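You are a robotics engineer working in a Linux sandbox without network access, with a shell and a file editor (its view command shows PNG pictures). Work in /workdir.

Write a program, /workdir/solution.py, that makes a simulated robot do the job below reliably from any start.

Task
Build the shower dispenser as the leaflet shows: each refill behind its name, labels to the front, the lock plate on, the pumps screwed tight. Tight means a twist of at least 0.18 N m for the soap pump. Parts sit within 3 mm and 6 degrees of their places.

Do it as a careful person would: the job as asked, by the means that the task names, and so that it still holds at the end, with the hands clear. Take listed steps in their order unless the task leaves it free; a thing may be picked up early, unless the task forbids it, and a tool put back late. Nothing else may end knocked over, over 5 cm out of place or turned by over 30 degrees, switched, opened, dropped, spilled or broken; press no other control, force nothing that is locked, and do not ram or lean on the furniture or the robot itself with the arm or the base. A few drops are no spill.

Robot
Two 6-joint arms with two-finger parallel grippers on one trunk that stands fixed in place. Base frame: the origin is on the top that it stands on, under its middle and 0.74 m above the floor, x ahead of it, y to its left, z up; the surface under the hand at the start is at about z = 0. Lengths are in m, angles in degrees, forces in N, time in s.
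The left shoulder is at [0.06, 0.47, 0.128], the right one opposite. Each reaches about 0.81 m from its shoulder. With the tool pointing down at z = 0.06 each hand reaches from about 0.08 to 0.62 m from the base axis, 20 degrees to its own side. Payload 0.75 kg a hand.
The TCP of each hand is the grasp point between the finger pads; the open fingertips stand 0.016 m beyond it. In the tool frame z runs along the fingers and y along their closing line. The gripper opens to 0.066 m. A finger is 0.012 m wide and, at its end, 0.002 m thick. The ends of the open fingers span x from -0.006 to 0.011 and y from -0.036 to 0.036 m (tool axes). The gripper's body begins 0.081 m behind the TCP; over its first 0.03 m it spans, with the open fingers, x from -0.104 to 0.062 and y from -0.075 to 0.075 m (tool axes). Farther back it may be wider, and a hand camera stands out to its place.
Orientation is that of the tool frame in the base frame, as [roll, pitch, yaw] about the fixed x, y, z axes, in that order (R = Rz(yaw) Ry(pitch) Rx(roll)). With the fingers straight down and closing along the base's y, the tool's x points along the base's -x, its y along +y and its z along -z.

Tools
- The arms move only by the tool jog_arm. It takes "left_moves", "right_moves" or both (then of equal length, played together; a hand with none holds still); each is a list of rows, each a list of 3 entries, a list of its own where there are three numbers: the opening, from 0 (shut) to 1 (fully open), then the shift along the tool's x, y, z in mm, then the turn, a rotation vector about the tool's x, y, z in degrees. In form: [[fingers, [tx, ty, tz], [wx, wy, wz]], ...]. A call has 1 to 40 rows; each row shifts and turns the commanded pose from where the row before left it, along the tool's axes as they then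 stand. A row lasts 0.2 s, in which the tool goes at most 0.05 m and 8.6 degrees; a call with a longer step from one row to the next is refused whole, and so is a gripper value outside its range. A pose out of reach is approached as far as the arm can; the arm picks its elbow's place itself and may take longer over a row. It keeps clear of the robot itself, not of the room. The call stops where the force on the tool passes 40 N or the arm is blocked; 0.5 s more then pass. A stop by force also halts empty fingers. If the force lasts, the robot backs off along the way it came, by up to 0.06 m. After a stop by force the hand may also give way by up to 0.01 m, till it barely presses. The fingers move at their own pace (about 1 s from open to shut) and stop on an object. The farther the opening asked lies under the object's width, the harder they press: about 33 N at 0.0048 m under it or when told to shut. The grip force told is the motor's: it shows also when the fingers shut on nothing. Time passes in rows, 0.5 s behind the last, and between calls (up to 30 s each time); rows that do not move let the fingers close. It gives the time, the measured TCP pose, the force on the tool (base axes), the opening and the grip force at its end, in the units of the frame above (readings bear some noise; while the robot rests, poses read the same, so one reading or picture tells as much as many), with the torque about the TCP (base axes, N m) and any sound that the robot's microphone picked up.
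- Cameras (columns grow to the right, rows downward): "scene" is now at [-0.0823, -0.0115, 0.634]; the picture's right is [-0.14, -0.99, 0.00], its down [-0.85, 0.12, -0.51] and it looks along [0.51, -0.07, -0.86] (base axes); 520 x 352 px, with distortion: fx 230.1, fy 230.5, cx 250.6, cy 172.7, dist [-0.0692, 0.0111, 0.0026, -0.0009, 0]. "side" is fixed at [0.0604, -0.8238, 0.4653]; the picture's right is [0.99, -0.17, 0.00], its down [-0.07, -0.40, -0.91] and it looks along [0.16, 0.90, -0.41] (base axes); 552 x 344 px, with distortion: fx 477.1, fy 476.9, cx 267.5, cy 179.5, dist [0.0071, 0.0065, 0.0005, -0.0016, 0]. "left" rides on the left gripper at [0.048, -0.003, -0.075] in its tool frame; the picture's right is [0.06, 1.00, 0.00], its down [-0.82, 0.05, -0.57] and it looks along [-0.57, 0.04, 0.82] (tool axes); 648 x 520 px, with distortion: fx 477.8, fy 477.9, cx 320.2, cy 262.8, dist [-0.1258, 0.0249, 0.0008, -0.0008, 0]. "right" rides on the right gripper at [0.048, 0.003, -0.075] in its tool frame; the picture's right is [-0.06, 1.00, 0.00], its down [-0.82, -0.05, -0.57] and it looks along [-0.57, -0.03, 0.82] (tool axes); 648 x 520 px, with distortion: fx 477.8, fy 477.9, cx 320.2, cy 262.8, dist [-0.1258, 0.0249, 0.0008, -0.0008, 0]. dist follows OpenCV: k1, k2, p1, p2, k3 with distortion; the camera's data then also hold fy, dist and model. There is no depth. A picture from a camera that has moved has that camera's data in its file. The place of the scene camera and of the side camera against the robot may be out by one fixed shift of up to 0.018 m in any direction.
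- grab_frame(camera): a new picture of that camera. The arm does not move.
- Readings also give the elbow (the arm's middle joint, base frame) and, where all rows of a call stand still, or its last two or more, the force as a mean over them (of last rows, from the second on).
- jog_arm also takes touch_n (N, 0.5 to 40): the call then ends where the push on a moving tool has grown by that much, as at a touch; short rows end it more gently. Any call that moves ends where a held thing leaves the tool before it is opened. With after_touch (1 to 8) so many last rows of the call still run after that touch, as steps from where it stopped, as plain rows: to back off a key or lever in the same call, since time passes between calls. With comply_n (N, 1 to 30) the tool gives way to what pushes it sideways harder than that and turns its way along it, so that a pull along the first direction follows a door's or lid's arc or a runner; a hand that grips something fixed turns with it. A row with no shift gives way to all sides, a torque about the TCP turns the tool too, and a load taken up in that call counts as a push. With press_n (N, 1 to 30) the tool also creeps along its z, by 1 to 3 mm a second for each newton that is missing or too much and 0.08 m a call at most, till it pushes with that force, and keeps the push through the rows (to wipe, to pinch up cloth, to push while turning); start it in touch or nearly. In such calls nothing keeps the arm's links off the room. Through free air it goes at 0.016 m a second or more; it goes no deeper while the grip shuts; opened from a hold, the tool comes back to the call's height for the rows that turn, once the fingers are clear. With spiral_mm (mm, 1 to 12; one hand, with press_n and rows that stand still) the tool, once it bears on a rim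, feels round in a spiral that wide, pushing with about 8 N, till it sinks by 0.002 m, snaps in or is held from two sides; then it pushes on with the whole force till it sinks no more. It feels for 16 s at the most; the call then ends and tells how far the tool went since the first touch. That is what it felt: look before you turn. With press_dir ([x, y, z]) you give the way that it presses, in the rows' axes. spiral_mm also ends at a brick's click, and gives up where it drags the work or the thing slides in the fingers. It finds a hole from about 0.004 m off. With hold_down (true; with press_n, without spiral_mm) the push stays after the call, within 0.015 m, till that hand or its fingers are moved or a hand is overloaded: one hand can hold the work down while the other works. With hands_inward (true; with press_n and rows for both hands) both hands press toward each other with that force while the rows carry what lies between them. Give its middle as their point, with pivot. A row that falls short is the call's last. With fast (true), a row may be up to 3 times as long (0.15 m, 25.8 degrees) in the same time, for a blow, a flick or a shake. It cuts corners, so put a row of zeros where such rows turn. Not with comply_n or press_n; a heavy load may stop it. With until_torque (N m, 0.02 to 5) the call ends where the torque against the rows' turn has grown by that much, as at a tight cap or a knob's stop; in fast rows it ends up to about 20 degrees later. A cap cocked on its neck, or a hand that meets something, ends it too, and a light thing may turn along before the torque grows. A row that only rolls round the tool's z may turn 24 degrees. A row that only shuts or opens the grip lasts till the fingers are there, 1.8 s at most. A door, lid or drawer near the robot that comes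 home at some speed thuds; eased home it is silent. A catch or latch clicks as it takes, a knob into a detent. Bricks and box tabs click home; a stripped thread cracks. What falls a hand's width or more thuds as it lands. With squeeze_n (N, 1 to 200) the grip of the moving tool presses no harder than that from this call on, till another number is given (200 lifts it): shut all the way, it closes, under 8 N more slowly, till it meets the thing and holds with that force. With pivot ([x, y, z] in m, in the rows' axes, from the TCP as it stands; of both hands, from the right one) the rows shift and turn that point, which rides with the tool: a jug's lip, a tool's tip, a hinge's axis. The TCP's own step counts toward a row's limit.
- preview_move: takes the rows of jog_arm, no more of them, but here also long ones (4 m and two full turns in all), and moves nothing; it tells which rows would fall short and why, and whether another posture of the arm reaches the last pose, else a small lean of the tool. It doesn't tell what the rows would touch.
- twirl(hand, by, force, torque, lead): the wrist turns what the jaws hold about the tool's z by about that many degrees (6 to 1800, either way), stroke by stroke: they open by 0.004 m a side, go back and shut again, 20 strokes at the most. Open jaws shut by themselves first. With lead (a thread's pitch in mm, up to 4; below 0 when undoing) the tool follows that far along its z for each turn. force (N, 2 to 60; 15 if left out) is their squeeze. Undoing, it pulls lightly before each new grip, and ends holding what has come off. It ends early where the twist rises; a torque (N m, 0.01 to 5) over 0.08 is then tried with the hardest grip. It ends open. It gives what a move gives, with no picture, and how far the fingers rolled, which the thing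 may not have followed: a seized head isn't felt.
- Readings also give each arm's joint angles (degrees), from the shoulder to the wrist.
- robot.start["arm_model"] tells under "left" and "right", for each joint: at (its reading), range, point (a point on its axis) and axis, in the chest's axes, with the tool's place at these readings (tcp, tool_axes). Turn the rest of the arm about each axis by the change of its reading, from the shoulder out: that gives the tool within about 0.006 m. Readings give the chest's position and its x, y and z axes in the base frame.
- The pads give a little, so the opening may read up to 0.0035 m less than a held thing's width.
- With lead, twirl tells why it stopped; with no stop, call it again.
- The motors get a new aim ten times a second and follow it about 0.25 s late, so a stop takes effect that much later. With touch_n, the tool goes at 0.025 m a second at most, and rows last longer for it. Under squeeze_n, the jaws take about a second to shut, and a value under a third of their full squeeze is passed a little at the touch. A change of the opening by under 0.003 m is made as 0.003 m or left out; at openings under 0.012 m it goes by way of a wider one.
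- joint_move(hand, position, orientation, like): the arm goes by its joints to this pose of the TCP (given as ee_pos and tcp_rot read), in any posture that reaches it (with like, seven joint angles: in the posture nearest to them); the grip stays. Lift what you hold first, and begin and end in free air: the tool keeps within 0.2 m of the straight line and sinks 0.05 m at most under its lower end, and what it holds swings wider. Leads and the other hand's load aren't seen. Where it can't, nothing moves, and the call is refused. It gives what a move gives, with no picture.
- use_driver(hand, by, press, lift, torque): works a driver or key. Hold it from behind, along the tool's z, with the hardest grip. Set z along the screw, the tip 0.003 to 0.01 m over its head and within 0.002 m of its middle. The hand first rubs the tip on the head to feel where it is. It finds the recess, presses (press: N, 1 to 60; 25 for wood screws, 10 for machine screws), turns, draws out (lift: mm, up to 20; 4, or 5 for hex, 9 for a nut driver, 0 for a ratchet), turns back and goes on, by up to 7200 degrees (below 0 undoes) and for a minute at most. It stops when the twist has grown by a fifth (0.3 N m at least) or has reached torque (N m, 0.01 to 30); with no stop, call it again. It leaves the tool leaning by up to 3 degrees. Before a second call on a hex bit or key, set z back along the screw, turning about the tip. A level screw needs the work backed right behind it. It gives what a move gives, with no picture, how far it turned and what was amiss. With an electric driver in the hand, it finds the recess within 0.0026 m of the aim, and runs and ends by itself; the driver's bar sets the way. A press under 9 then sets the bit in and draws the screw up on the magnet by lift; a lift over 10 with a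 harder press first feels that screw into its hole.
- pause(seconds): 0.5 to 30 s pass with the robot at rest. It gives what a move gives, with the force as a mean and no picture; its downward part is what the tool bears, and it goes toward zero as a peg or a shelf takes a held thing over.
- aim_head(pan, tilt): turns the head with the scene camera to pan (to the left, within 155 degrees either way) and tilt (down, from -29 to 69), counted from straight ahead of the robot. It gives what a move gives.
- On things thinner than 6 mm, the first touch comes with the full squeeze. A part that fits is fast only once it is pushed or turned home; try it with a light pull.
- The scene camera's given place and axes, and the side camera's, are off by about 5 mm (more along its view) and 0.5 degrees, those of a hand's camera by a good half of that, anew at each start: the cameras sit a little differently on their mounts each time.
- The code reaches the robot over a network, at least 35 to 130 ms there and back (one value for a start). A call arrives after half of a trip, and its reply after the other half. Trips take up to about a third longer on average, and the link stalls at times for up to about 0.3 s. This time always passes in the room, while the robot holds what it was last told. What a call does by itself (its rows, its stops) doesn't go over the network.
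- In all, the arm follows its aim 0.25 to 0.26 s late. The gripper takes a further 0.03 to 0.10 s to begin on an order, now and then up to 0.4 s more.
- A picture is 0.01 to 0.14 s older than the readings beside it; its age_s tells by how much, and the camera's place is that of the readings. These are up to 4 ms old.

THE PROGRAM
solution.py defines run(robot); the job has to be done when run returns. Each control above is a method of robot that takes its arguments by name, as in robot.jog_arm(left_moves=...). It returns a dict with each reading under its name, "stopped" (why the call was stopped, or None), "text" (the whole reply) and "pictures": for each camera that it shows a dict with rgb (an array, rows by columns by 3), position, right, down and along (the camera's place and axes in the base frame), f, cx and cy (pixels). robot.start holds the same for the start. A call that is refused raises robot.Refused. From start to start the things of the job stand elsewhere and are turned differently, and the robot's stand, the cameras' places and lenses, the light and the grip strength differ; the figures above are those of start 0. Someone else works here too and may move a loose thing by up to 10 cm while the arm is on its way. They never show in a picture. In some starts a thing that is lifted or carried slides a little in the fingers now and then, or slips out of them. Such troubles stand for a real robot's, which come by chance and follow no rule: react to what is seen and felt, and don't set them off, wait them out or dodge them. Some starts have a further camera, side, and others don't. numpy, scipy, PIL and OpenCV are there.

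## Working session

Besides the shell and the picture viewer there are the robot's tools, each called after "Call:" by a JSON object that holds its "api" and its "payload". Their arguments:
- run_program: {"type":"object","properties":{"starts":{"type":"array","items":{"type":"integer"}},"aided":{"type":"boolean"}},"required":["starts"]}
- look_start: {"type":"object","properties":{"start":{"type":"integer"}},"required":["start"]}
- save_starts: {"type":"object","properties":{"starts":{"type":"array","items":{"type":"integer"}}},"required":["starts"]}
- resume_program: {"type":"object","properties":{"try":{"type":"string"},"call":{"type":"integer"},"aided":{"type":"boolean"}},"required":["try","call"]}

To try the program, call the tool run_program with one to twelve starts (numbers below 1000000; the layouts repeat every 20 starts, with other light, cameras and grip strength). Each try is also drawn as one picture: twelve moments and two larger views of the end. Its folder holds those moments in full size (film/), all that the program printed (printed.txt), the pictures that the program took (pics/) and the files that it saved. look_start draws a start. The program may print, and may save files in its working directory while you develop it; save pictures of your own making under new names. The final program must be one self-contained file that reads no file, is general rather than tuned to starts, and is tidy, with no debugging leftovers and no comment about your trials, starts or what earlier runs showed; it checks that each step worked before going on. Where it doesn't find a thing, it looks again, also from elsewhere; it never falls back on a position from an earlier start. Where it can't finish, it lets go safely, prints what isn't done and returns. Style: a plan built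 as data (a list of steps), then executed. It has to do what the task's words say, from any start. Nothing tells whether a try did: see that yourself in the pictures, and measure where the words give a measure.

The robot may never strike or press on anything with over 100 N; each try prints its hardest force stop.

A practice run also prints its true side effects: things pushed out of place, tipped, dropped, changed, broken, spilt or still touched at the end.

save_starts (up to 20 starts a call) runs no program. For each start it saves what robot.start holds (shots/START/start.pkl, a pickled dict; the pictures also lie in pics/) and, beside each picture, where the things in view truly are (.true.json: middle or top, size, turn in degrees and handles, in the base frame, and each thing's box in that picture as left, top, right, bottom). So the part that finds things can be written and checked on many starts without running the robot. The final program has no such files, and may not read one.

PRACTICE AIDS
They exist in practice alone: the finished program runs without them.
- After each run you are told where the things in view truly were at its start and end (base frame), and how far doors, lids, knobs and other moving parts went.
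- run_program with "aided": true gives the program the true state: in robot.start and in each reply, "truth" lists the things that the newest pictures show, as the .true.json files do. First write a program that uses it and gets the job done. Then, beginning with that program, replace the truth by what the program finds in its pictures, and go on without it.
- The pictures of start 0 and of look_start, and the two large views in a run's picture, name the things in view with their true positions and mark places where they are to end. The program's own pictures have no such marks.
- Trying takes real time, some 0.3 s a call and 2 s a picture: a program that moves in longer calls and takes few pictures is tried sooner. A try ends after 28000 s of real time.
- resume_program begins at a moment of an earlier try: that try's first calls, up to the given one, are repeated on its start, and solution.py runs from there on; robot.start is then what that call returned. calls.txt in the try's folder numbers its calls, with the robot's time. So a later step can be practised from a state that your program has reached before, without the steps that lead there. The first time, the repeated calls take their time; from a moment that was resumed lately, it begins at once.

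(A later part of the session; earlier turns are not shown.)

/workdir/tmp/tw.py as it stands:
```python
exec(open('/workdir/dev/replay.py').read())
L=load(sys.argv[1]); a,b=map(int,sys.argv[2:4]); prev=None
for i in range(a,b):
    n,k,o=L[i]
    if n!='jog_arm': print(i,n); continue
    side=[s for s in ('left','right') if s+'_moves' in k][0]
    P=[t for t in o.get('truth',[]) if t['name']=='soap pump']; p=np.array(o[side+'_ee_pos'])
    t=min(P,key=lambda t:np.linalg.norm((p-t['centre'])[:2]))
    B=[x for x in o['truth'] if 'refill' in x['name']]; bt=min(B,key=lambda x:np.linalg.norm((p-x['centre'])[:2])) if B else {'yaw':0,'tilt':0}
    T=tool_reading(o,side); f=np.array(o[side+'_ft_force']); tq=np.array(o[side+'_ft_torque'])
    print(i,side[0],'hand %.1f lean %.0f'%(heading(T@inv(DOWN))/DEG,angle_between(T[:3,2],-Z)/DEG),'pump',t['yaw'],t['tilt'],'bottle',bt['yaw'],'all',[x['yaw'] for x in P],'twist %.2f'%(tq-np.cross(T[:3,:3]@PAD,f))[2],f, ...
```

```bash
cd /workdir && export OMP_NUM_THREADS=1 OPENBLAS_NUM_THREADS=1 && python tmp/tw.py 027_start4 626 665; python tmp/tw.py 027_start13 382 420; python tmp/tw.py 024_start10 345 372
```

```text
626 r hand 28.1 lean 3 pump -76.0 0 bottle -106.0 all [-121.0, -76.0, -120.0] twist -0.02 [ 2.8  3.6 -0.1] open 0.0492 0.0
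627 r hand 28.4 lean 4 pump -76.0 0 bottle -106.0 all [-121.0, -76.0, -120.0] twist -0.04 [-4.6 -6.  -0.9] open 0.0492 0.1
628 r hand 28.3 lean 4 pump -76.0 0 bottle -106.0 all [-121.0, -76.0, -120.0] twist -0.09 [0.9 0.3 2.9] open 0.0292 23.6
629 r hand 26.2 lean 4 pump -78.0 0 bottle -106.0 all [-121.0, -78.0, -120.0] twist 0.12 [ 0.6 -0.4  4.5] open 0.0292 23.6
630 r hand 23.8 lean 4 pump -80.0 0 bottle -106.0 all [-121.0, -80.0, -120.0] twist 0.09 [-1.5 -2.9  2.3] open 0.0292 24.3
631 r hand 21.3 lean 4 pump -83.0 0 bottle -106.0 all [-121.0, -83.0, -120.0] twist 0.13 [-3.7 -4.5  2. ] open 0.0292 24.0
632 r hand 18.8 lean 4 pump -85.0 0 bottle -106.0 all [-121.0, -85.0, -120.0] twist 0.08 [-0.3  0.5  5.5] open 0.0292 23.8
633 r hand 16.5 lean 4 pump -88.0 0 bottle -106.0 all [-121.0, -88.0, -120.0] twist 0.08 [-1.1 -1.6  3.3] open 0.0292 24.1
634 r hand 14.1 lean 4 pump -90.0 0 bottle -106.0 all [-121.0, -90.0, -120.0] twist 0.14 [ 0.7 -1.3  4.2] open 0.0292 23.6
635 r hand 11.5 lean 4 pump -93.0 0 bottle -106.0 all [-121.0, -93.0, -120.0] twist 0.17 [1.7 1.1 5. ] open 0.0292 24.1
636 r hand 9.2 lean 4 pump -95.0 0 bottle -106.0 all [-121.0, -95.0, -120.0] twist 0.15 [2.4 2.5 5.3] open 0.0292 24.2
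637 r hand 6.6 lean 4 pump -97.0 0 bottle -106.0 all [-121.0, -97.0, -120.0] twist 0.18 [-1.5 -2.7  1.4] open 0.0292 24.1
638 r hand 4.2 lean 4 pump -100.0 0 bottle -106.0 all [-121.0, -100.0, -120.0] twist 0.19 [-0.9 -2.   1.6] open 0.0292 23.5
639 r hand 2.2 lean 4 pump -102.0 0 bottle -106.0 all [-121.0, -102.0, -120.0] twist 0.25 [4.  4.9 7. ] open 0.0292 24.1
640 r hand -0.9 lean 4 pump -73.0 0 bottle -106.0 all [-121.0, -73.0, -120.0] twist 0.08 [0.2 0.6 4.1] open 0.0292 24.4
641 r hand -3.1 lean 4 pump -76.0 0 bottle -106.0 all [-121.0, -76.0, -120.0] twist 0.11 [4.9 5.1 8.7] open 0.0292 24.0
642 r hand -5.8 lean 4 pump -78.0 0 bottle -106.0 all [-121.0, -78.0, -120.0] twist 0.08 [ 2.6  1.9 -3.1] open 0.0292 24.3
643 r hand -8.3 lean 4 pump -81.0 0 bottle -106.0 all [-121.0, -81.0, -120.0] twist 0.13 [ 4.5  4.7 -1.7] open 0.0292 24.0
644 r hand -10.5 lean 4 pump -83.0 0 bottle -106.0 all [-121.0, -83.0, -120.0] twist 0.13 [ 3.9  3.1 -1.8] open 0.0292 23.6
645 r hand -12.9 lean 4 pump -85.0 0 bottle -106.0 all [-121.0, -85.0, -120.0] twist 0.12 [ 3.8  4.7 -3.5] open 0.0292 23.7
646 r hand -15.6 lean 4 pump -88.0 0 bottle -106.0 all [-121.0, -88.0, -120.0] twist 0.11 [7.4 8.  0.3] open 0.0292 23.3
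647 r hand -17.9 lean 4 pump -90.0 0 bottle -106.0 all [-121.0, -90.0, -120.0] twist 0.10 [ 6.4  7.6 -0.4] open 0.0292 24.5
648 r hand -18.0 lean 4 pump -90.0 0 bottle -106.0 all [-121.0, -90.0, -120.0] twist 0.12 [6.6 7.9 1.4] open 0.0492 0.1
649 r hand -18.4 lean 4 pump -90.0 0 bottle -106.0 all [-121.0, -90.0, -120.0] twist 0.06 [-5.7 -8.2 -4.2] open 0.0492 0.0
650 grab_frame
651 r hand 13.2 lean 3 pump -90.0 0 bottle -106.0 all [-121.0, -90.0, -120.0] twist -0.09 [-1.  -0.8  0.3] open 0.0492 0.2
652 grab_frame
653 r hand 13.7 lean 4 pump -90.0 0 bottle -106.0 all [-121.0, -90.0, -120.0] twist 0.07 [1.  0.5 2.7] open 0.0492 0.1
654 r hand 13.4 lean 4 pump -90.0 0 bottle -106.0 all [-121.0, -90.0, -120.0] twist 0.09 [-6.  -8.  -1.7] open 0.0492 0.0
655 r hand 13.3 lean 3 pump -90.0 0 bottle -106.0 all [-121.0, -90.0, -120.0] twist 0.06 [-2.3 -3.1  0.7] open 0.0292 24.4
656 r hand 10.6 lean 3 pump -93.0 0 bottle -106.0 all [-121.0, -93.0, -120.0] twist 0.09 [-5.1 -6.8 -0.7] open 0.0292 24.1
657 r hand 8.5 lean 4 pump -95.0 0 bottle -106.0 all [-121.0, -95.0, -120.0] twist 0.15 [-6.2 -9.1  1. ] open 0.0292 24.1
658 r hand 6.7 lean 4 pump -97.0 0 bottle -106.0 all [-121.0, -97.0, -120.0] twist 0.17 [ 0.  -0.8  2.4] open 0.0292 24.1
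659 r hand 4.1 lean 4 pump -100.0 0 bottle -106.0 all [-121.0, -100.0, -120.0] twist 0.20 [-0.3 -1.3  2.6] open 0.0292 24.4
660 r hand 1.8 lean 4 pump -102.0 0 bottle -106.0 all [-121.0, -102.0, -120.0] twist 0.26 [5.2 6.  7.5] open 0.0292 24.0
661 r hand -0.3 lean 3 pump -104.0 0 bottle -106.0 all [-121.0, -104.0, -120.0] twist 0.41 [5.3 7.  8.2] open 0.0292 24.1
662 r hand -2.1 lean 4 pump -104.0 0 bottle -106.0 all [-121.0, -104.0, -120.0] twist 0.48 [3.1 4.1 5.9] open 0.0292 23.9
663 r hand -2.8 lean 4 pump -104.0 0 bottle -106.0 all [-121.0, -104.0, -120.0] twist 0.05 [1.8 2.5 2.8] open 0.0492 0.0
664 r hand -3.2 lean 4 pump -104.0 0 bottle -106.0 all [-121.0, -104.0, -120.0] twist 0.02 [-5.8 -7.4 -3.7] open 0.0492 0.1
382 grab_frame
383 l hand -160.7 lean 14 pump 110.0 0 bottle 80.0 all [110.0, -36.0, -36.0] twist -0.03 [-4.4  7.1 -1.7] open 0.0487 0.1
384 l hand -161.5 lean 10 pump 110.0 0 bottle 80.0 all [110.0, -36.0, -36.0] twist 0.01 [-8.3 12.1 -3.8] open 0.0487 0.1
385 l hand -161.5 lean 10 pump 110.0 0 bottle 80.0 all [110.0, -36.0, -36.0] twist -0.01 [-10.4  13.   -0.3] open 0.0297 33.0
386 l hand -163.9 lean 10 pump 107.0 0 bottle 80.0 all [107.0, -36.0, -36.0] twist 0.20 [  6.9 -11.9   5.5] open 0.0297 33.2
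387 l hand -166.1 lean 10 pump 105.0 0 bottle 81.0 all [105.0, -36.0, -36.0] twist 0.18 [ 5.6 -8.4  3.3] open 0.0297 33.1
388 l hand -168.5 lean 10 pump 103.0 0 bottle 81.0 all [103.0, -36.0, -36.0] twist 0.20 [  7.7 -12.9   4.8] open 0.0297 33.0
389 l hand -171.1 lean 10 pump 100.0 0 bottle 80.0 all [100.0, -36.0, -36.0] twist 0.14 [  6.8 -12.3   5.3] open 0.0297 33.2
390 l hand -173.7 lean 10 pump 98.0 0 bottle 81.0 all [98.0, -36.0, -36.0] twist 0.21 [  7.5 -12.8   5.9] open 0.0297 33.1
391 l hand -175.7 lean 10 pump 96.0 0 bottle 81.0 all [96.0, -36.0, -36.0] twist 0.16 [  7.3 -12.5   5.7] open 0.0297 32.9
392 l hand -178.3 lean 10 pump 93.0 0 bottle 80.0 all [93.0, -36.0, -36.0] twist 0.17 [  7.2 -12.2   5. ] open 0.0297 33.4
393 l hand 179.3 lean 10 pump 90.0 0 bottle 80.0 all [90.0, -36.0, -36.0] twist 0.20 [  6.8 -11.8   4.3] open 0.0297 33.1
394 l hand 177.2 lean 10 pump 88.0 0 bottle 81.0 all [88.0, -36.0, -36.0] twist 0.16 [  6.7 -10.9   5.7] open 0.0297 33.1
395 l hand 174.9 lean 10 pump 86.0 0 bottle 81.0 all [86.0, -36.0, -36.0] twist 0.25 [  6.8 -11.6   4.2] open 0.0297 33.0
396 l hand 172.4 lean 10 pump 111.0 0 bottle 80.0 all [111.0, -36.0, -36.0] twist 0.16 [  6.1 -10.3   5.3] open 0.0297 33.1
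397 l hand 169.8 lean 11 pump 108.0 0 bottle 80.0 all [108.0, -36.0, -36.0] twist 0.16 [ 4.8 -9.1  2.3] open 0.0297 32.8
398 l hand 167.1 lean 10 pump 105.0 0 bottle 80.0 all [105.0, -36.0, -36.0] twist 0.11 [ 5.3 -7.7  1.7] open 0.0297 32.9
399 l hand 164.6 lean 11 pump 103.0 0 bottle 80.0 all [103.0, -36.0, -36.0] twist 0.08 [ 0.7 -1.4  0.2] open 0.0297 32.5
400 l hand 162.5 lean 11 pump 101.0 0 bottle 80.0 all [101.0, -36.0, -36.0] twist 0.17 [ 4.4 -7.1  1. ] open 0.0297 32.7
401 l hand 159.8 lean 11 pump 98.0 0 bottle 80.0 all [98.0, -36.0, -36.0] twist 0.17 [  8.3 -12.4   4.3] open 0.0297 32.4
402 l hand 157.8 lean 11 pump 96.0 0 bottle 80.0 all [96.0, -36.0, -36.0] twist 0.15 [ 3.1 -5.3  1.2] open 0.0297 33.7
403 l hand 155.0 lean 11 pump 93.0 0 bottle 80.0 all [93.0, -36.0, -36.0] twist 0.13 [ 6.4 -9.3  3.4] open 0.0297 32.9
404 l hand 152.6 lean 11 pump 90.0 0 bottle 80.0 all [90.0, -36.0, -36.0] twist 0.16 [  6.8 -10.9   4.6] open 0.0297 32.6
405 l hand 152.5 lean 11 pump 90.0 0 bottle 80.0 all [90.0, -36.0, -36.0] twist 0.10 [ 1.9 -3.3  0.2] open 0.0487 0.1
406 l hand 152.6 lean 11 pump 90.0 0 bottle 80.0 all [90.0, -36.0, -36.0] twist 0.06 [-5.8  9.9 -4.4] open 0.0487 0.0
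407 grab_frame
408 l hand 152.6 lean 11 pump 90.0 0 bottle 80.0 all [90.0, -36.0, -36.0] twist 0.10 [ 8.1 -9.3  3. ] open 0.0487 0.0
409 l hand 6.5 lean 13 pump 90.0 0 bottle 80.0 all [90.0, -36.0, -36.0] twist -0.10 [-6.9 10.2 -5.4] open 0.0487 0.1
410 l hand 6.3 lean 13 pump 90.0 0 bottle 80.0 all [90.0, -36.0, -36.0] twist -0.06 [-7.2 12.  -4.3] open 0.0487 0.1
411 grab_frame
412 l hand 6.6 lean 10 pump 90.0 0 bottle 80.0 all [90.0, -36.0, -36.0] twist 0.10 [-2.8  2.2 -0.3] open 0.0487 0.2
413 l hand 6.6 lean 10 pump 91.0 0 bottle 80.0 all [91.0, -36.0, -36.0] twist 0.14 [-2.5  2.3  2.4] open 0.0297 32.7
414 l hand 4.5 lean 11 pump 88.0 0 bottle 80.0 all [88.0, -36.0, -36.0] twist 0.13 [  7.7 -12.4   5.1] open 0.0297 32.5
415 l hand 2.5 lean 11 pump 86.0 0 bottle 80.0 all [86.0, -36.0, -36.0] twist 0.15 [  8.7 -14.2   4.8] open 0.0297 33.4
416 l hand 0.1 lean 11 pump 84.0 0 bottle 80.0 all [84.0, -36.0, -36.0] twist 0.26 [  8.6 -12.9   4.1] open 0.0297 32.9
417 l hand -1.6 lean 11 pump 82.0 0 bottle 80.0 all [82.0, -36.0, -36.0] twist 0.43 [  5.9 -10.1   2.5] open 0.0297 32.7
418 l hand -3.7 lean 11 pump 80.0 0 bottle 80.0 all [80.0, -36.0, -36.0] twist 0.59 [  7.6 -12.9   4.5] open 0.0297 32.6
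419 l hand -6.0 lean 11 pump 80.0 0 bottle 80.0 all [80.0, -36.0, -36.0] twist 0.56 [  8.6 -14.6   4.9] open 0.0297 33.6
345 l hand 24.1 lean 2 pump -80.0 0 bottle -111.0 all [-80.0, 29.0, 29.0] twist -0.03 [-0.7  2.8  1.6] open 0.0294 20.6
346 l hand 21.7 lean 2 pump -83.0 0 bottle -111.0 all [-83.0, 29.0, 29.0] twist 0.14 [-1.1  1.   0.5] open 0.0294 21.0
347 l hand 19.4 lean 3 pump -85.0 1 bottle -111.0 all [-85.0, 29.0, 29.0] twist 0.11 [ 0.  -0.6  1. ] open 0.0294 21.3
348 l hand 17.2 lean 2 pump -87.0 1 bottle -111.0 all [-87.0, 29.0, 29.0] twist 0.15 [-2.6  3.2 -0.2] open 0.0294 20.4
349 l hand 14.4 lean 3 pump -90.0 1 bottle -111.0 all [-90.0, 29.0, 29.0] twist 0.15 [-1.6  2.   1.1] open 0.0294 20.9
350 l hand 12.0 lean 3 pump -92.0 0 bottle -111.0 all [-92.0, 29.0, 29.0] twist 0.11 [-3.1  4.5 -1.8] open 0.0294 20.6
351 l hand 10.0 lean 3 pump -94.0 0 bottle -111.0 all [-94.0, 29.0, 29.0] twist 0.13 [ 0.5 -1.1  2.1] open 0.0294 20.6
352 l hand 7.6 lean 3 pump -97.0 0 bottle -111.0 all [-97.0, 29.0, 29.0] twist 0.12 [-2.4  3.2  0.1] open 0.0294 20.8
353 l hand 4.9 lean 3 pump -99.0 0 bottle -111.0 all [-99.0, 29.0, 29.0] twist 0.10 [-0.1 -1.6  2.4] open 0.0294 20.7
354 l hand 2.5 lean 3 pump -102.0 0 bottle -111.0 all [-102.0, 29.0, 29.0] twist 0.14 [-0.6 -2.1  2.7] open 0.0294 21.5
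355 l hand -0.3 lean 3 pump -105.0 0 bottle -111.0 all [-105.0, 29.0, 29.0] twist 0.08 [-4.5  4.3 -2. ] open 0.0294 21.2
356 l hand -2.4 lean 3 pump -107.0 0 bottle -111.0 all [-107.0, 29.0, 29.0] twist 0.22 [-4.4  5.6 -0.2] open 0.0294 20.7
357 l hand -4.6 lean 3 pump -109.0 0 bottle -111.0 all [-109.0, 29.0, 29.0] twist 0.41 [-4.6  7.  -0.1] open 0.0294 21.2
358 l hand -7.2 lean 3 pump -80.0 0 bottle -111.0 all [-80.0, 29.0, 29.0] twist 0.11 [0.8 0.4 2.4] open 0.0294 21.8
359 l hand -9.9 lean 3 pump -83.0 0 bottle -111.0 all [-83.0, 29.0, 29.0] twist 0.11 [-3.6  5.2 -0.4] open 0.0294 21.0
360 l hand -12.1 lean 3 pump -85.0 0 bottle -111.0 all [-85.0, 29.0, 29.0] twist 0.11 [ 1.2 -1.3  2.9] open 0.0294 21.5
361 l hand -15.0 lean 3 pump -88.0 0 bottle -111.0 all [-88.0, 29.0, 29.0] twist 0.10 [-1.8  1.6 -1.1] open 0.0294 20.7
362 l hand -17.3 lean 3 pump -90.0 0 bottle -111.0 all [-90.0, 29.0, 29.0] twist 0.13 [-1.3  2.1  0.1] open 0.0294 20.4
363 l hand -19.7 lean 3 pump -93.0 0 bottle -111.0 all [-93.0, 29.0, 29.0] twist 0.12 [-1.8  1.7 -0.4] open 0.0294 20.8
364 l hand -22.0 lean 3 pump -95.0 0 bottle -111.0 all [-95.0, 29.0, 29.0] twist 0.10 [-5.1  7.  -0.2] open 0.0294 21.2
365 l hand -22.0 lean 3 pump -95.0 0 bottle -111.0 all [-95.0, 29.0, 29.0] twist 0.05 [-1.   1.9  0.3] open 0.0483 0.1
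366 l hand -22.0 lean 3 pump -95.0 0 bottle -111.0 all [-95.0, 29.0, 29.0] twist 0.09 [-7.6 10.  -4.6] open 0.0483 0.1
367 grab_frame
368 l hand -21.5 lean 2 pump -95.0 0 bottle -111.0 all [-95.0, 29.0, 29.0] twist 0.10 [-0.9  1.  -4.5] open 0.0483 0.0
369 l hand -15.1 lean 2 pump -95.0 0 bottle -111.0 all [-95.0, 29.0, 29.0] twist 0.09 [ 4.6 -3.3  3.3] open 0.0483 0.0
370 l hand -14.8 lean 3 pump -95.0 0 bottle -111.0 all [-95.0, 29.0, 29.0] twist -0.08 [-4.6  1.8 -4.5] open 0.0483 0.1
371 r hand 149.9 lean 14 pump 29.0 2 bottle -109.0 all [-95.0, 29.0, 29.0] twist -0.15 [0.3 0.1 2.3] open 0.0489 0.1
```

```bash
cd /workdir && grep -h "stroke" runs/027_start*/spy.txt runs/024_start*/spy.txt | grep -v "\[\]$" | cut -c1-260
```

```text
#299   stroke ['left'] now 728 guess 728 z 33.0 tight True [0.09, 0.11, 0.11, 0.07, 0.18, 0.09, 0.14, 0.07, 0.11, 0.15, 0.3, 0.39, 0.45]
#404   stroke ['right'] now 727 guess 728 z 32.7 tight True [0.13, 0.17, 0.1, 0.12, 0.12, 0.14, 0.16, 0.12, 0.16, 0.12, 0.34, 0.44]
#498   stroke ['right'] now 728 guess 728 z 33.6 tight True [0.11, 0.1, 0.15, 0.1, 0.12, 0.12, 0.13, 0.1, 0.12, 0.14, 0.24, 0.42]
#546   stroke ['right'] now 727 guess 727 z 32.2 tight True [0.13, 0.15, 0.1, 0.16, 0.14, 0.11, 0.16, 0.2, 0.23, 0.26, 0.27, 0.41, 0.49]
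#407   stroke ['left'] now 720 guess 728 z 34.2 tight False [0.2, 0.18, 0.2, 0.14, 0.22, 0.16, 0.17, 0.2, 0.17, 0.25, 0.16, 0.16, 0.11, 0.08, 0.17, 0.17, 0.15, 0.13, 0.16]
#423   stroke ['left'] now 730 guess 720 z 32.8 tight True [0.13, 0.15, 0.26, 0.43, 0.59, 0.56, 0.59]
#525   stroke ['right'] now 728 guess 728 z 32.7 tight True [0.1, 0.13, 0.12, 0.14, 0.17, 0.13, 0.19, 0.16, 0.25, 0.31, 0.48]
#631   stroke ['right'] now 742 guess 728 z 33.2 tight False [0.12, 0.05, 0.1, 0.14, 0.11, 0.09, 0.11, 0.14, 0.11, 0.07, 0.13, 0.14, 0.12, 0.13, 0.16, 0.15, 0.33, 0.48]
#646   stroke ['right'] now 745 guess 742 z 33.2 tight True [0.58, 0.69, 0.77, 0.8, 0.7, 0.67, 0.63]
#676   stroke ['right'] now 742 guess 742 z 33.1 tight True [0.13, 0.17, 0.18, 0.17, 0.2, 0.2, 0.33, 0.51]
#316   stroke ['left'] now 728 guess 728 z 33.3 tight True [0.07, 0.08, 0.09, 0.08, 0.08, 0.16, 0.12, 0.13, 0.09, 0.15, 0.29, 0.48]
#420   stroke ['left'] now 745 guess 728 z 33.5 tight False [0.12, 0.15, 0.19, 0.14, 0.12, 0.14, 0.13, 0.1, 0.11, 0.11, 0.11, 0.12, 0.09, 0.14, 0.09, 0.09, 0.1, 0.09, 0.13]
#444   stroke ['left'] now 785 guess 786 z 33.2 tight False [0.11, 0.1, 0.16, 0.14, 0.11, 0.14, 0.13, 0.16, 0.1, 0.17, 0.09, 0.15, 0.21, 0.2, 0.21, 0.4, 0.41]
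#464   stroke ['left'] now 791 guess 791 z 33.4 tight True [0.48, 0.59, 0.65, 0.67, 0.54, 0.53, 0.48, 0.5, 0.28, 0.27, 0.31]
#566   stroke ['right'] now 745 guess 728 z 33.8 tight False [0.12, 0.11, 0.11, 0.1, 0.13, 0.17, 0.18, 0.18, 0.2, 0.21, 0.32, 0.44]
#587   stroke ['right'] now 745 guess 751 z 33.6 tight True [0.54, 0.66, 0.38, 0.44, 0.43, 0.38, 0.34, 0.29, 0.27, 0.28, 0.21]
#318   stroke ['left'] now 728 guess 728 z 32.4 tight True [0.15, 0.13, 0.14, 0.15, 0.13, 0.14, 0.12, 0.13, 0.12, 0.14, 0.28, 0.41, 0.51]
#414   stroke ['right'] now 727 guess 728 z 33.0 tight True [0.1, 0.11, 0.07, 0.08, 0.08, 0.1, 0.13, 0.11, 0.11, 0.12, 0.34, 0.4]
#505   stroke ['right'] now 729 guess 728 z 33.2 tight True [0.11, 0.09, 0.11, 0.09, 0.13, 0.06, 0.11, 0.08, 0.1, 0.15, 0.27, 0.36, 0.56]
#546   stroke ['right'] now 725 guess 728 z 32.3 tight True [0.12, 0.07, 0.22, 0.22, 0.33, 0.36, 0.4, 0.35, 0.3, 0.2, 0.26, 0.25]
#341   stroke ['left'] now 743 guess 728 z 32.8 tight False [0.1, 0.1, 0.15, 0.13, 0.05, 0.08, 0.1, 0.1, 0.1, 0.16, 0.07, 0.14, 0.18, 0.16, 0.16, 0.14, 0.19, 0.3, 0.45]
#360   stroke ['left'] now 744 guess 750 z 32.5 tight True [0.42, 0.53, 0.53, 0.41, 0.41, 0.41, 0.29, 0.1, 0.22, 0.33, 0.47]
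#505   stroke ['left'] now 740 guess 728 z 33.7 tight False [0.15, 0.17, 0.21, 0.11, 0.21, 0.17, 0.18, 0.17, 0.17, 0.16, 0.21, 0.15, 0.17, 0.13, 0.21, 0.21, 0.28, 0.3, 0.26]
#517   stroke ['left'] now 745 guess 747 z 33.0 tight False [0.35, 0.43, 0.58]
#542   stroke ['left'] now 743 guess 752 z 32.7 tight True [0.52, 0.5, 0.36, 0.42, 0.38, 0.38, 0.27, 0.26, 0.25, 0.2, 0.18]
#650   stroke ['right'] now 714 guess 728 z 33.4 tight False [0.12, 0.09, 0.12, 0.08, 0.08, 0.14, 0.17, 0.15, 0.18, 0.19, 0.25, 0.08, 0.11, 0.08, 0.13, 0.13, 0.12, 0.11, 0.1]
#665   stroke ['right'] now 728 guess 714 z 33.3 tight True [0.09, 0.14, 0.17, 0.2, 0.26, 0.41, 0.48]
#720   stroke ['right'] now 741 guess 743 z 33.3 tight True [0.15, 0.15, 0.18, 0.14, 0.18, 0.18, 0.19, 0.18, 0.19, 0.14, 0.27, 0.31, 0.18, 0.33, 0.46]
#323   stroke ['left'] now 729 guess 728 z 32.4 tight True [0.13, 0.1, 0.15, 0.12, 0.1, 0.13, 0.18, 0.19, 0.08, 0.14, 0.23, 0.47]
#434   stroke ['left'] now 728 guess 728 z 33.5 tight True [0.12, 0.08, 0.15, 0.16, 0.13, 0.14, 0.13, 0.15, 0.14, 0.2, 0.3, 0.54]
#539   stroke ['right'] now 742 guess 728 z 32.5 tight False [0.12, 0.12, 0.12, 0.14, 0.12, 0.13, 0.12, 0.14, 0.09, 0.15, 0.15, 0.15, 0.15, 0.19, 0.19, 0.19, 0.29, 0.5]
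#563   stroke ['right'] now 744 guess 749 z 33.3 tight True [0.48, 0.52, 0.62, 0.57, 0.56, 0.47, 0.43, 0.13, 0.31, 0.26, 0.41]
#605   stroke ['left'] now 727 guess 729 z 33.5 tight True [0.15, 0.09, 0.12, 0.12, 0.07, 0.07, 0.06, 0.15, 0.11, 0.11, 0.15, 0.14, 0.17, 0.23, 0.4, 0.49]
#409   stroke ['right'] now 743 guess 728 z 32.8 tight False [0.1, 0.09, 0.12, 0.11, 0.08, 0.11, 0.1, 0.07, 0.08, 0.13, 0.15, 0.13, 0.11, 0.14, 0.14, 0.13, 0.16, 0.33, 0.54]
#429   stroke ['right'] now 744 guess 743 z 33.8 tight True [0.45, 0.55, 0.64, 0.64, 0.57, 0.56, 0.52]
#531   stroke ['right'] now 728 guess 728 z 33.0 tight True [0.11, 0.12, 0.11, 0.1, 0.09, 0.16, 0.12, 0.13, 0.08, 0.1, 0.23, 0.37, 0.43]
#622   stroke ['right'] now 726 guess 726 z 33.4 tight True [0.09, 0.15, 0.11, 0.08, 0.09, 0.16, 0.13, 0.11, 0.09, 0.24, 0.4]
#367   stroke ['left'] now 713 guess 728 z 32.7 tight True [0.14, 0.11, 0.15, 0.15, 0.11, 0.13, 0.12, 0.1, 0.14, 0.08, 0.22, 0.41, 0.11, 0.11, 0.11, 0.1, 0.13, 0.12, 0.1]
#476   stroke ['right'] now 745 guess 728 z 32.6 tight False [0.14, 0.13, 0.14, 0.12, 0.14, 0.14, 0.13, 0.11, 0.15, 0.15, 0.13, 0.15, 0.11, 0.14, 0.16, 0.1, 0.13, 0.13, 0.17]
#501   stroke ['right'] now 785 guess 788 z 32.7 tight False [0.14, 0.14, 0.15, 0.16, 0.13, 0.15, 0.16, 0.16, 0.14, 0.18, 0.17, 0.07, 0.09, 0.19, 0.27, 0.4, 0.43, 0.52]
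#522   stroke ['right'] now 785 guess 791 z 32.6 tight True [0.43, 0.55, 0.46, 0.42, 0.43, 0.39, 0.22, 0.3, 0.34, 0.34, 0.48]
#614   stroke ['right'] now 745 guess 728 z 33.3 tight False [0.08, 0.1, 0.16, 0.15, 0.11, 0.14, 0.11, 0.13, 0.14, 0.13, 0.08, 0.42]
#633   stroke ['right'] now 745 guess 752 z 32.3 tight True [0.45, 0.52, 0.43, 0.4, 0.33, 0.3, 0.32, 0.22, 0.23, 0.18, 0.21]
#358   stroke ['right'] now 728 guess 728 z 33.0 tight True [0.13, 0.12, 0.1, 0.13, 0.13, 0.17, 0.11, 0.08, 0.12, 0.19, 0.31, 0.49]
#454   stroke ['right'] now 730 guess 728 z 31.9 tight True [0.15, 0.12, 0.12, 0.11, 0.13, 0.11, 0.15, 0.15, 0.12, 0.14, 0.25, 0.4, 0.56]
#547   stroke ['right'] now 729 guess 728 z 32.7 tight True [0.16, 0.08, 0.15, 0.12, 0.16, 0.16, 0.09, 0.14, 0.12, 0.18, 0.32, 0.46]
#332   stroke ['left'] now 743 guess 728 z 32.9 tight False [0.14, 0.08, 0.08, 0.16, 0.09, 0.12, 0.12, 0.11, 0.07, 0.09, 0.14, 0.08, 0.15, 0.13, 0.1, 0.1, 0.24, 0.34, 0.41]
#354   stroke ['left'] now 744 guess 749 z 32.8 tight True [0.41, 0.46, 0.53, 0.49, 0.45, 0.47, 0.41, 0.23, 0.32, 0.29, 0.39]
#497   stroke ['left'] now 728 guess 728 z 33.0 tight True [0.15, 0.18, 0.15, 0.14, 0.16, 0.13, 0.14, 0.13, 0.13, 0.16, 0.14, 0.17, 0.25, 0.28, 0.4, 0.47]
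#595   stroke ['right'] now 728 guess 728 z 33.0 tight True [0.12, 0.14, 0.06, 0.08, 0.12, 0.12, 0.1, 0.11, 0.18, 0.19, 0.27, 0.37, 0.4, 0.51]
#327   stroke ['right'] now 728 guess 728 z 33.5 tight True [0.15, 0.12, 0.11, 0.14, 0.14, 0.16, 0.13, 0.1, 0.15, 0.16, 0.19, 0.38, 0.54]
#430   stroke ['right'] now 745 guess 728 z 33.2 tight False [0.15, 0.13, 0.13, 0.14, 0.13, 0.13, 0.12, 0.14, 0.18, 0.17, 0.13, 0.11, 0.15, 0.17, 0.18, 0.17, 0.22, 0.22, 0.3]
#443   stroke ['right'] now 747 guess 749 z 33.7 tight False [0.43, 0.51]
#460   stroke ['right'] now 749 guess 747 z 33.3 tight True [0.55, 0.69, 0.72, 0.66, 0.64, 0.58, 0.6]
#561   stroke ['right'] now 727 guess 727 z 32.9 tight True [0.12, 0.14, 0.13, 0.12, 0.13, 0.19, 0.18, 0.13, 0.14, 0.13, 0.34, 0.45]
#315   stroke ['left'] now 727 guess 728 z 32.6 tight True [0.18, 0.13, 0.15, 0.15, 0.16, 0.07, 0.17, 0.13, 0.16, 0.22, 0.39, 0.51]
#419   stroke ['left'] now 729 guess 728 z 32.9 tight True [0.12, 0.13, 0.19, 0.19, 0.18, 0.12, 0.13, 0.15, 0.2, 0.16, 0.34, 0.43, 0.61]
#523   stroke ['right'] now 743 guess 728 z 32.5 tight False [0.09, 0.11, 0.13, 0.09, 0.11, 0.1, 0.11, 0.07, 0.09, 0.09, 0.09, 0.1, 0.07, 0.12, 0.14, 0.15, 0.19, 0.43]
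#542   stroke ['right'] now 746 guess 749 z 32.8 tight True [0.48, 0.55, 0.61, 0.53, 0.48, 0.49, 0.45, 0.4, 0.36, 0.32, 0.27]
#341   stroke ['left'] now 728 guess 728 z 33.0 tight True [0.09, 0.15, 0.09, 0.1, 0.1, 0.09, 0.13, 0.09, 0.15, 0.13, 0.32, 0.45]
#456   stroke ['left'] now 746 guess 728 z 34.0 tight False [0.19, 0.05, 0.19, 0.07, 0.17, 0.07, 0.11, 0.09, 0.16, 0.13, 0.14, 0.08, 0.11, 0.1, 0.16, 0.12, 0.14, 0.08, 0.17]
#493   stroke ['left'] now 815 guess 816 z 33.7 tight False [0.1, 0.11, 0.08, 0.13, 0.1, 0.13, 0.14, 0.11, 0.14, 0.15, 0.13, 0.12, 0.09, 0.09, 0.12, 0.09, 0.09, 0.1, 0.11, 0.06, 0.11, 0.12, 0.11, 0.17, 0.13, 0.13, 0.14, 0.24, 0.42]
#517   stroke ['left'] now 816 guess 821 z 33.5 tight True [0.37, 0.48, 0.46, 0.46, 0.45, 0.41, 0.41, 0.36, 0.27, 0.3, 0.22]
#623   stroke ['right'] now 742 guess 728 z 31.2 tight False [0.12, 0.13, 0.12, 0.12, 0.12, 0.14, 0.13, 0.13, 0.12, 0.13, 0.11, 0.19, 0.18, 0.21, 0.17, 0.16, 0.25, 0.47]
#644   stroke ['right'] now 744 guess 749 z 31.6 tight True [0.54, 0.6, 0.63, 0.52, 0.53, 0.43, 0.42, 0.18, 0.21, 0.26, 0.39]
#340   stroke ['left'] now 729 guess 728 z 33.0 tight True [0.15, 0.15, 0.15, 0.15, 0.13, 0.21, 0.19, 0.16, 0.2, 0.22, 0.34, 0.43, 0.55]
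#447   stroke ['left'] now 727 guess 728 z 33.2 tight True [0.11, 0.12, 0.15, 0.17, 0.21, 0.12, 0.15, 0.14, 0.2, 0.21, 0.27, 0.46]
#551   stroke ['right'] now 728 guess 728 z 33.5 tight True [0.07, 0.09, 0.14, 0.11, 0.13, 0.12, 0.16, 0.19, 0.23, 0.15, 0.28, 0.48]
```

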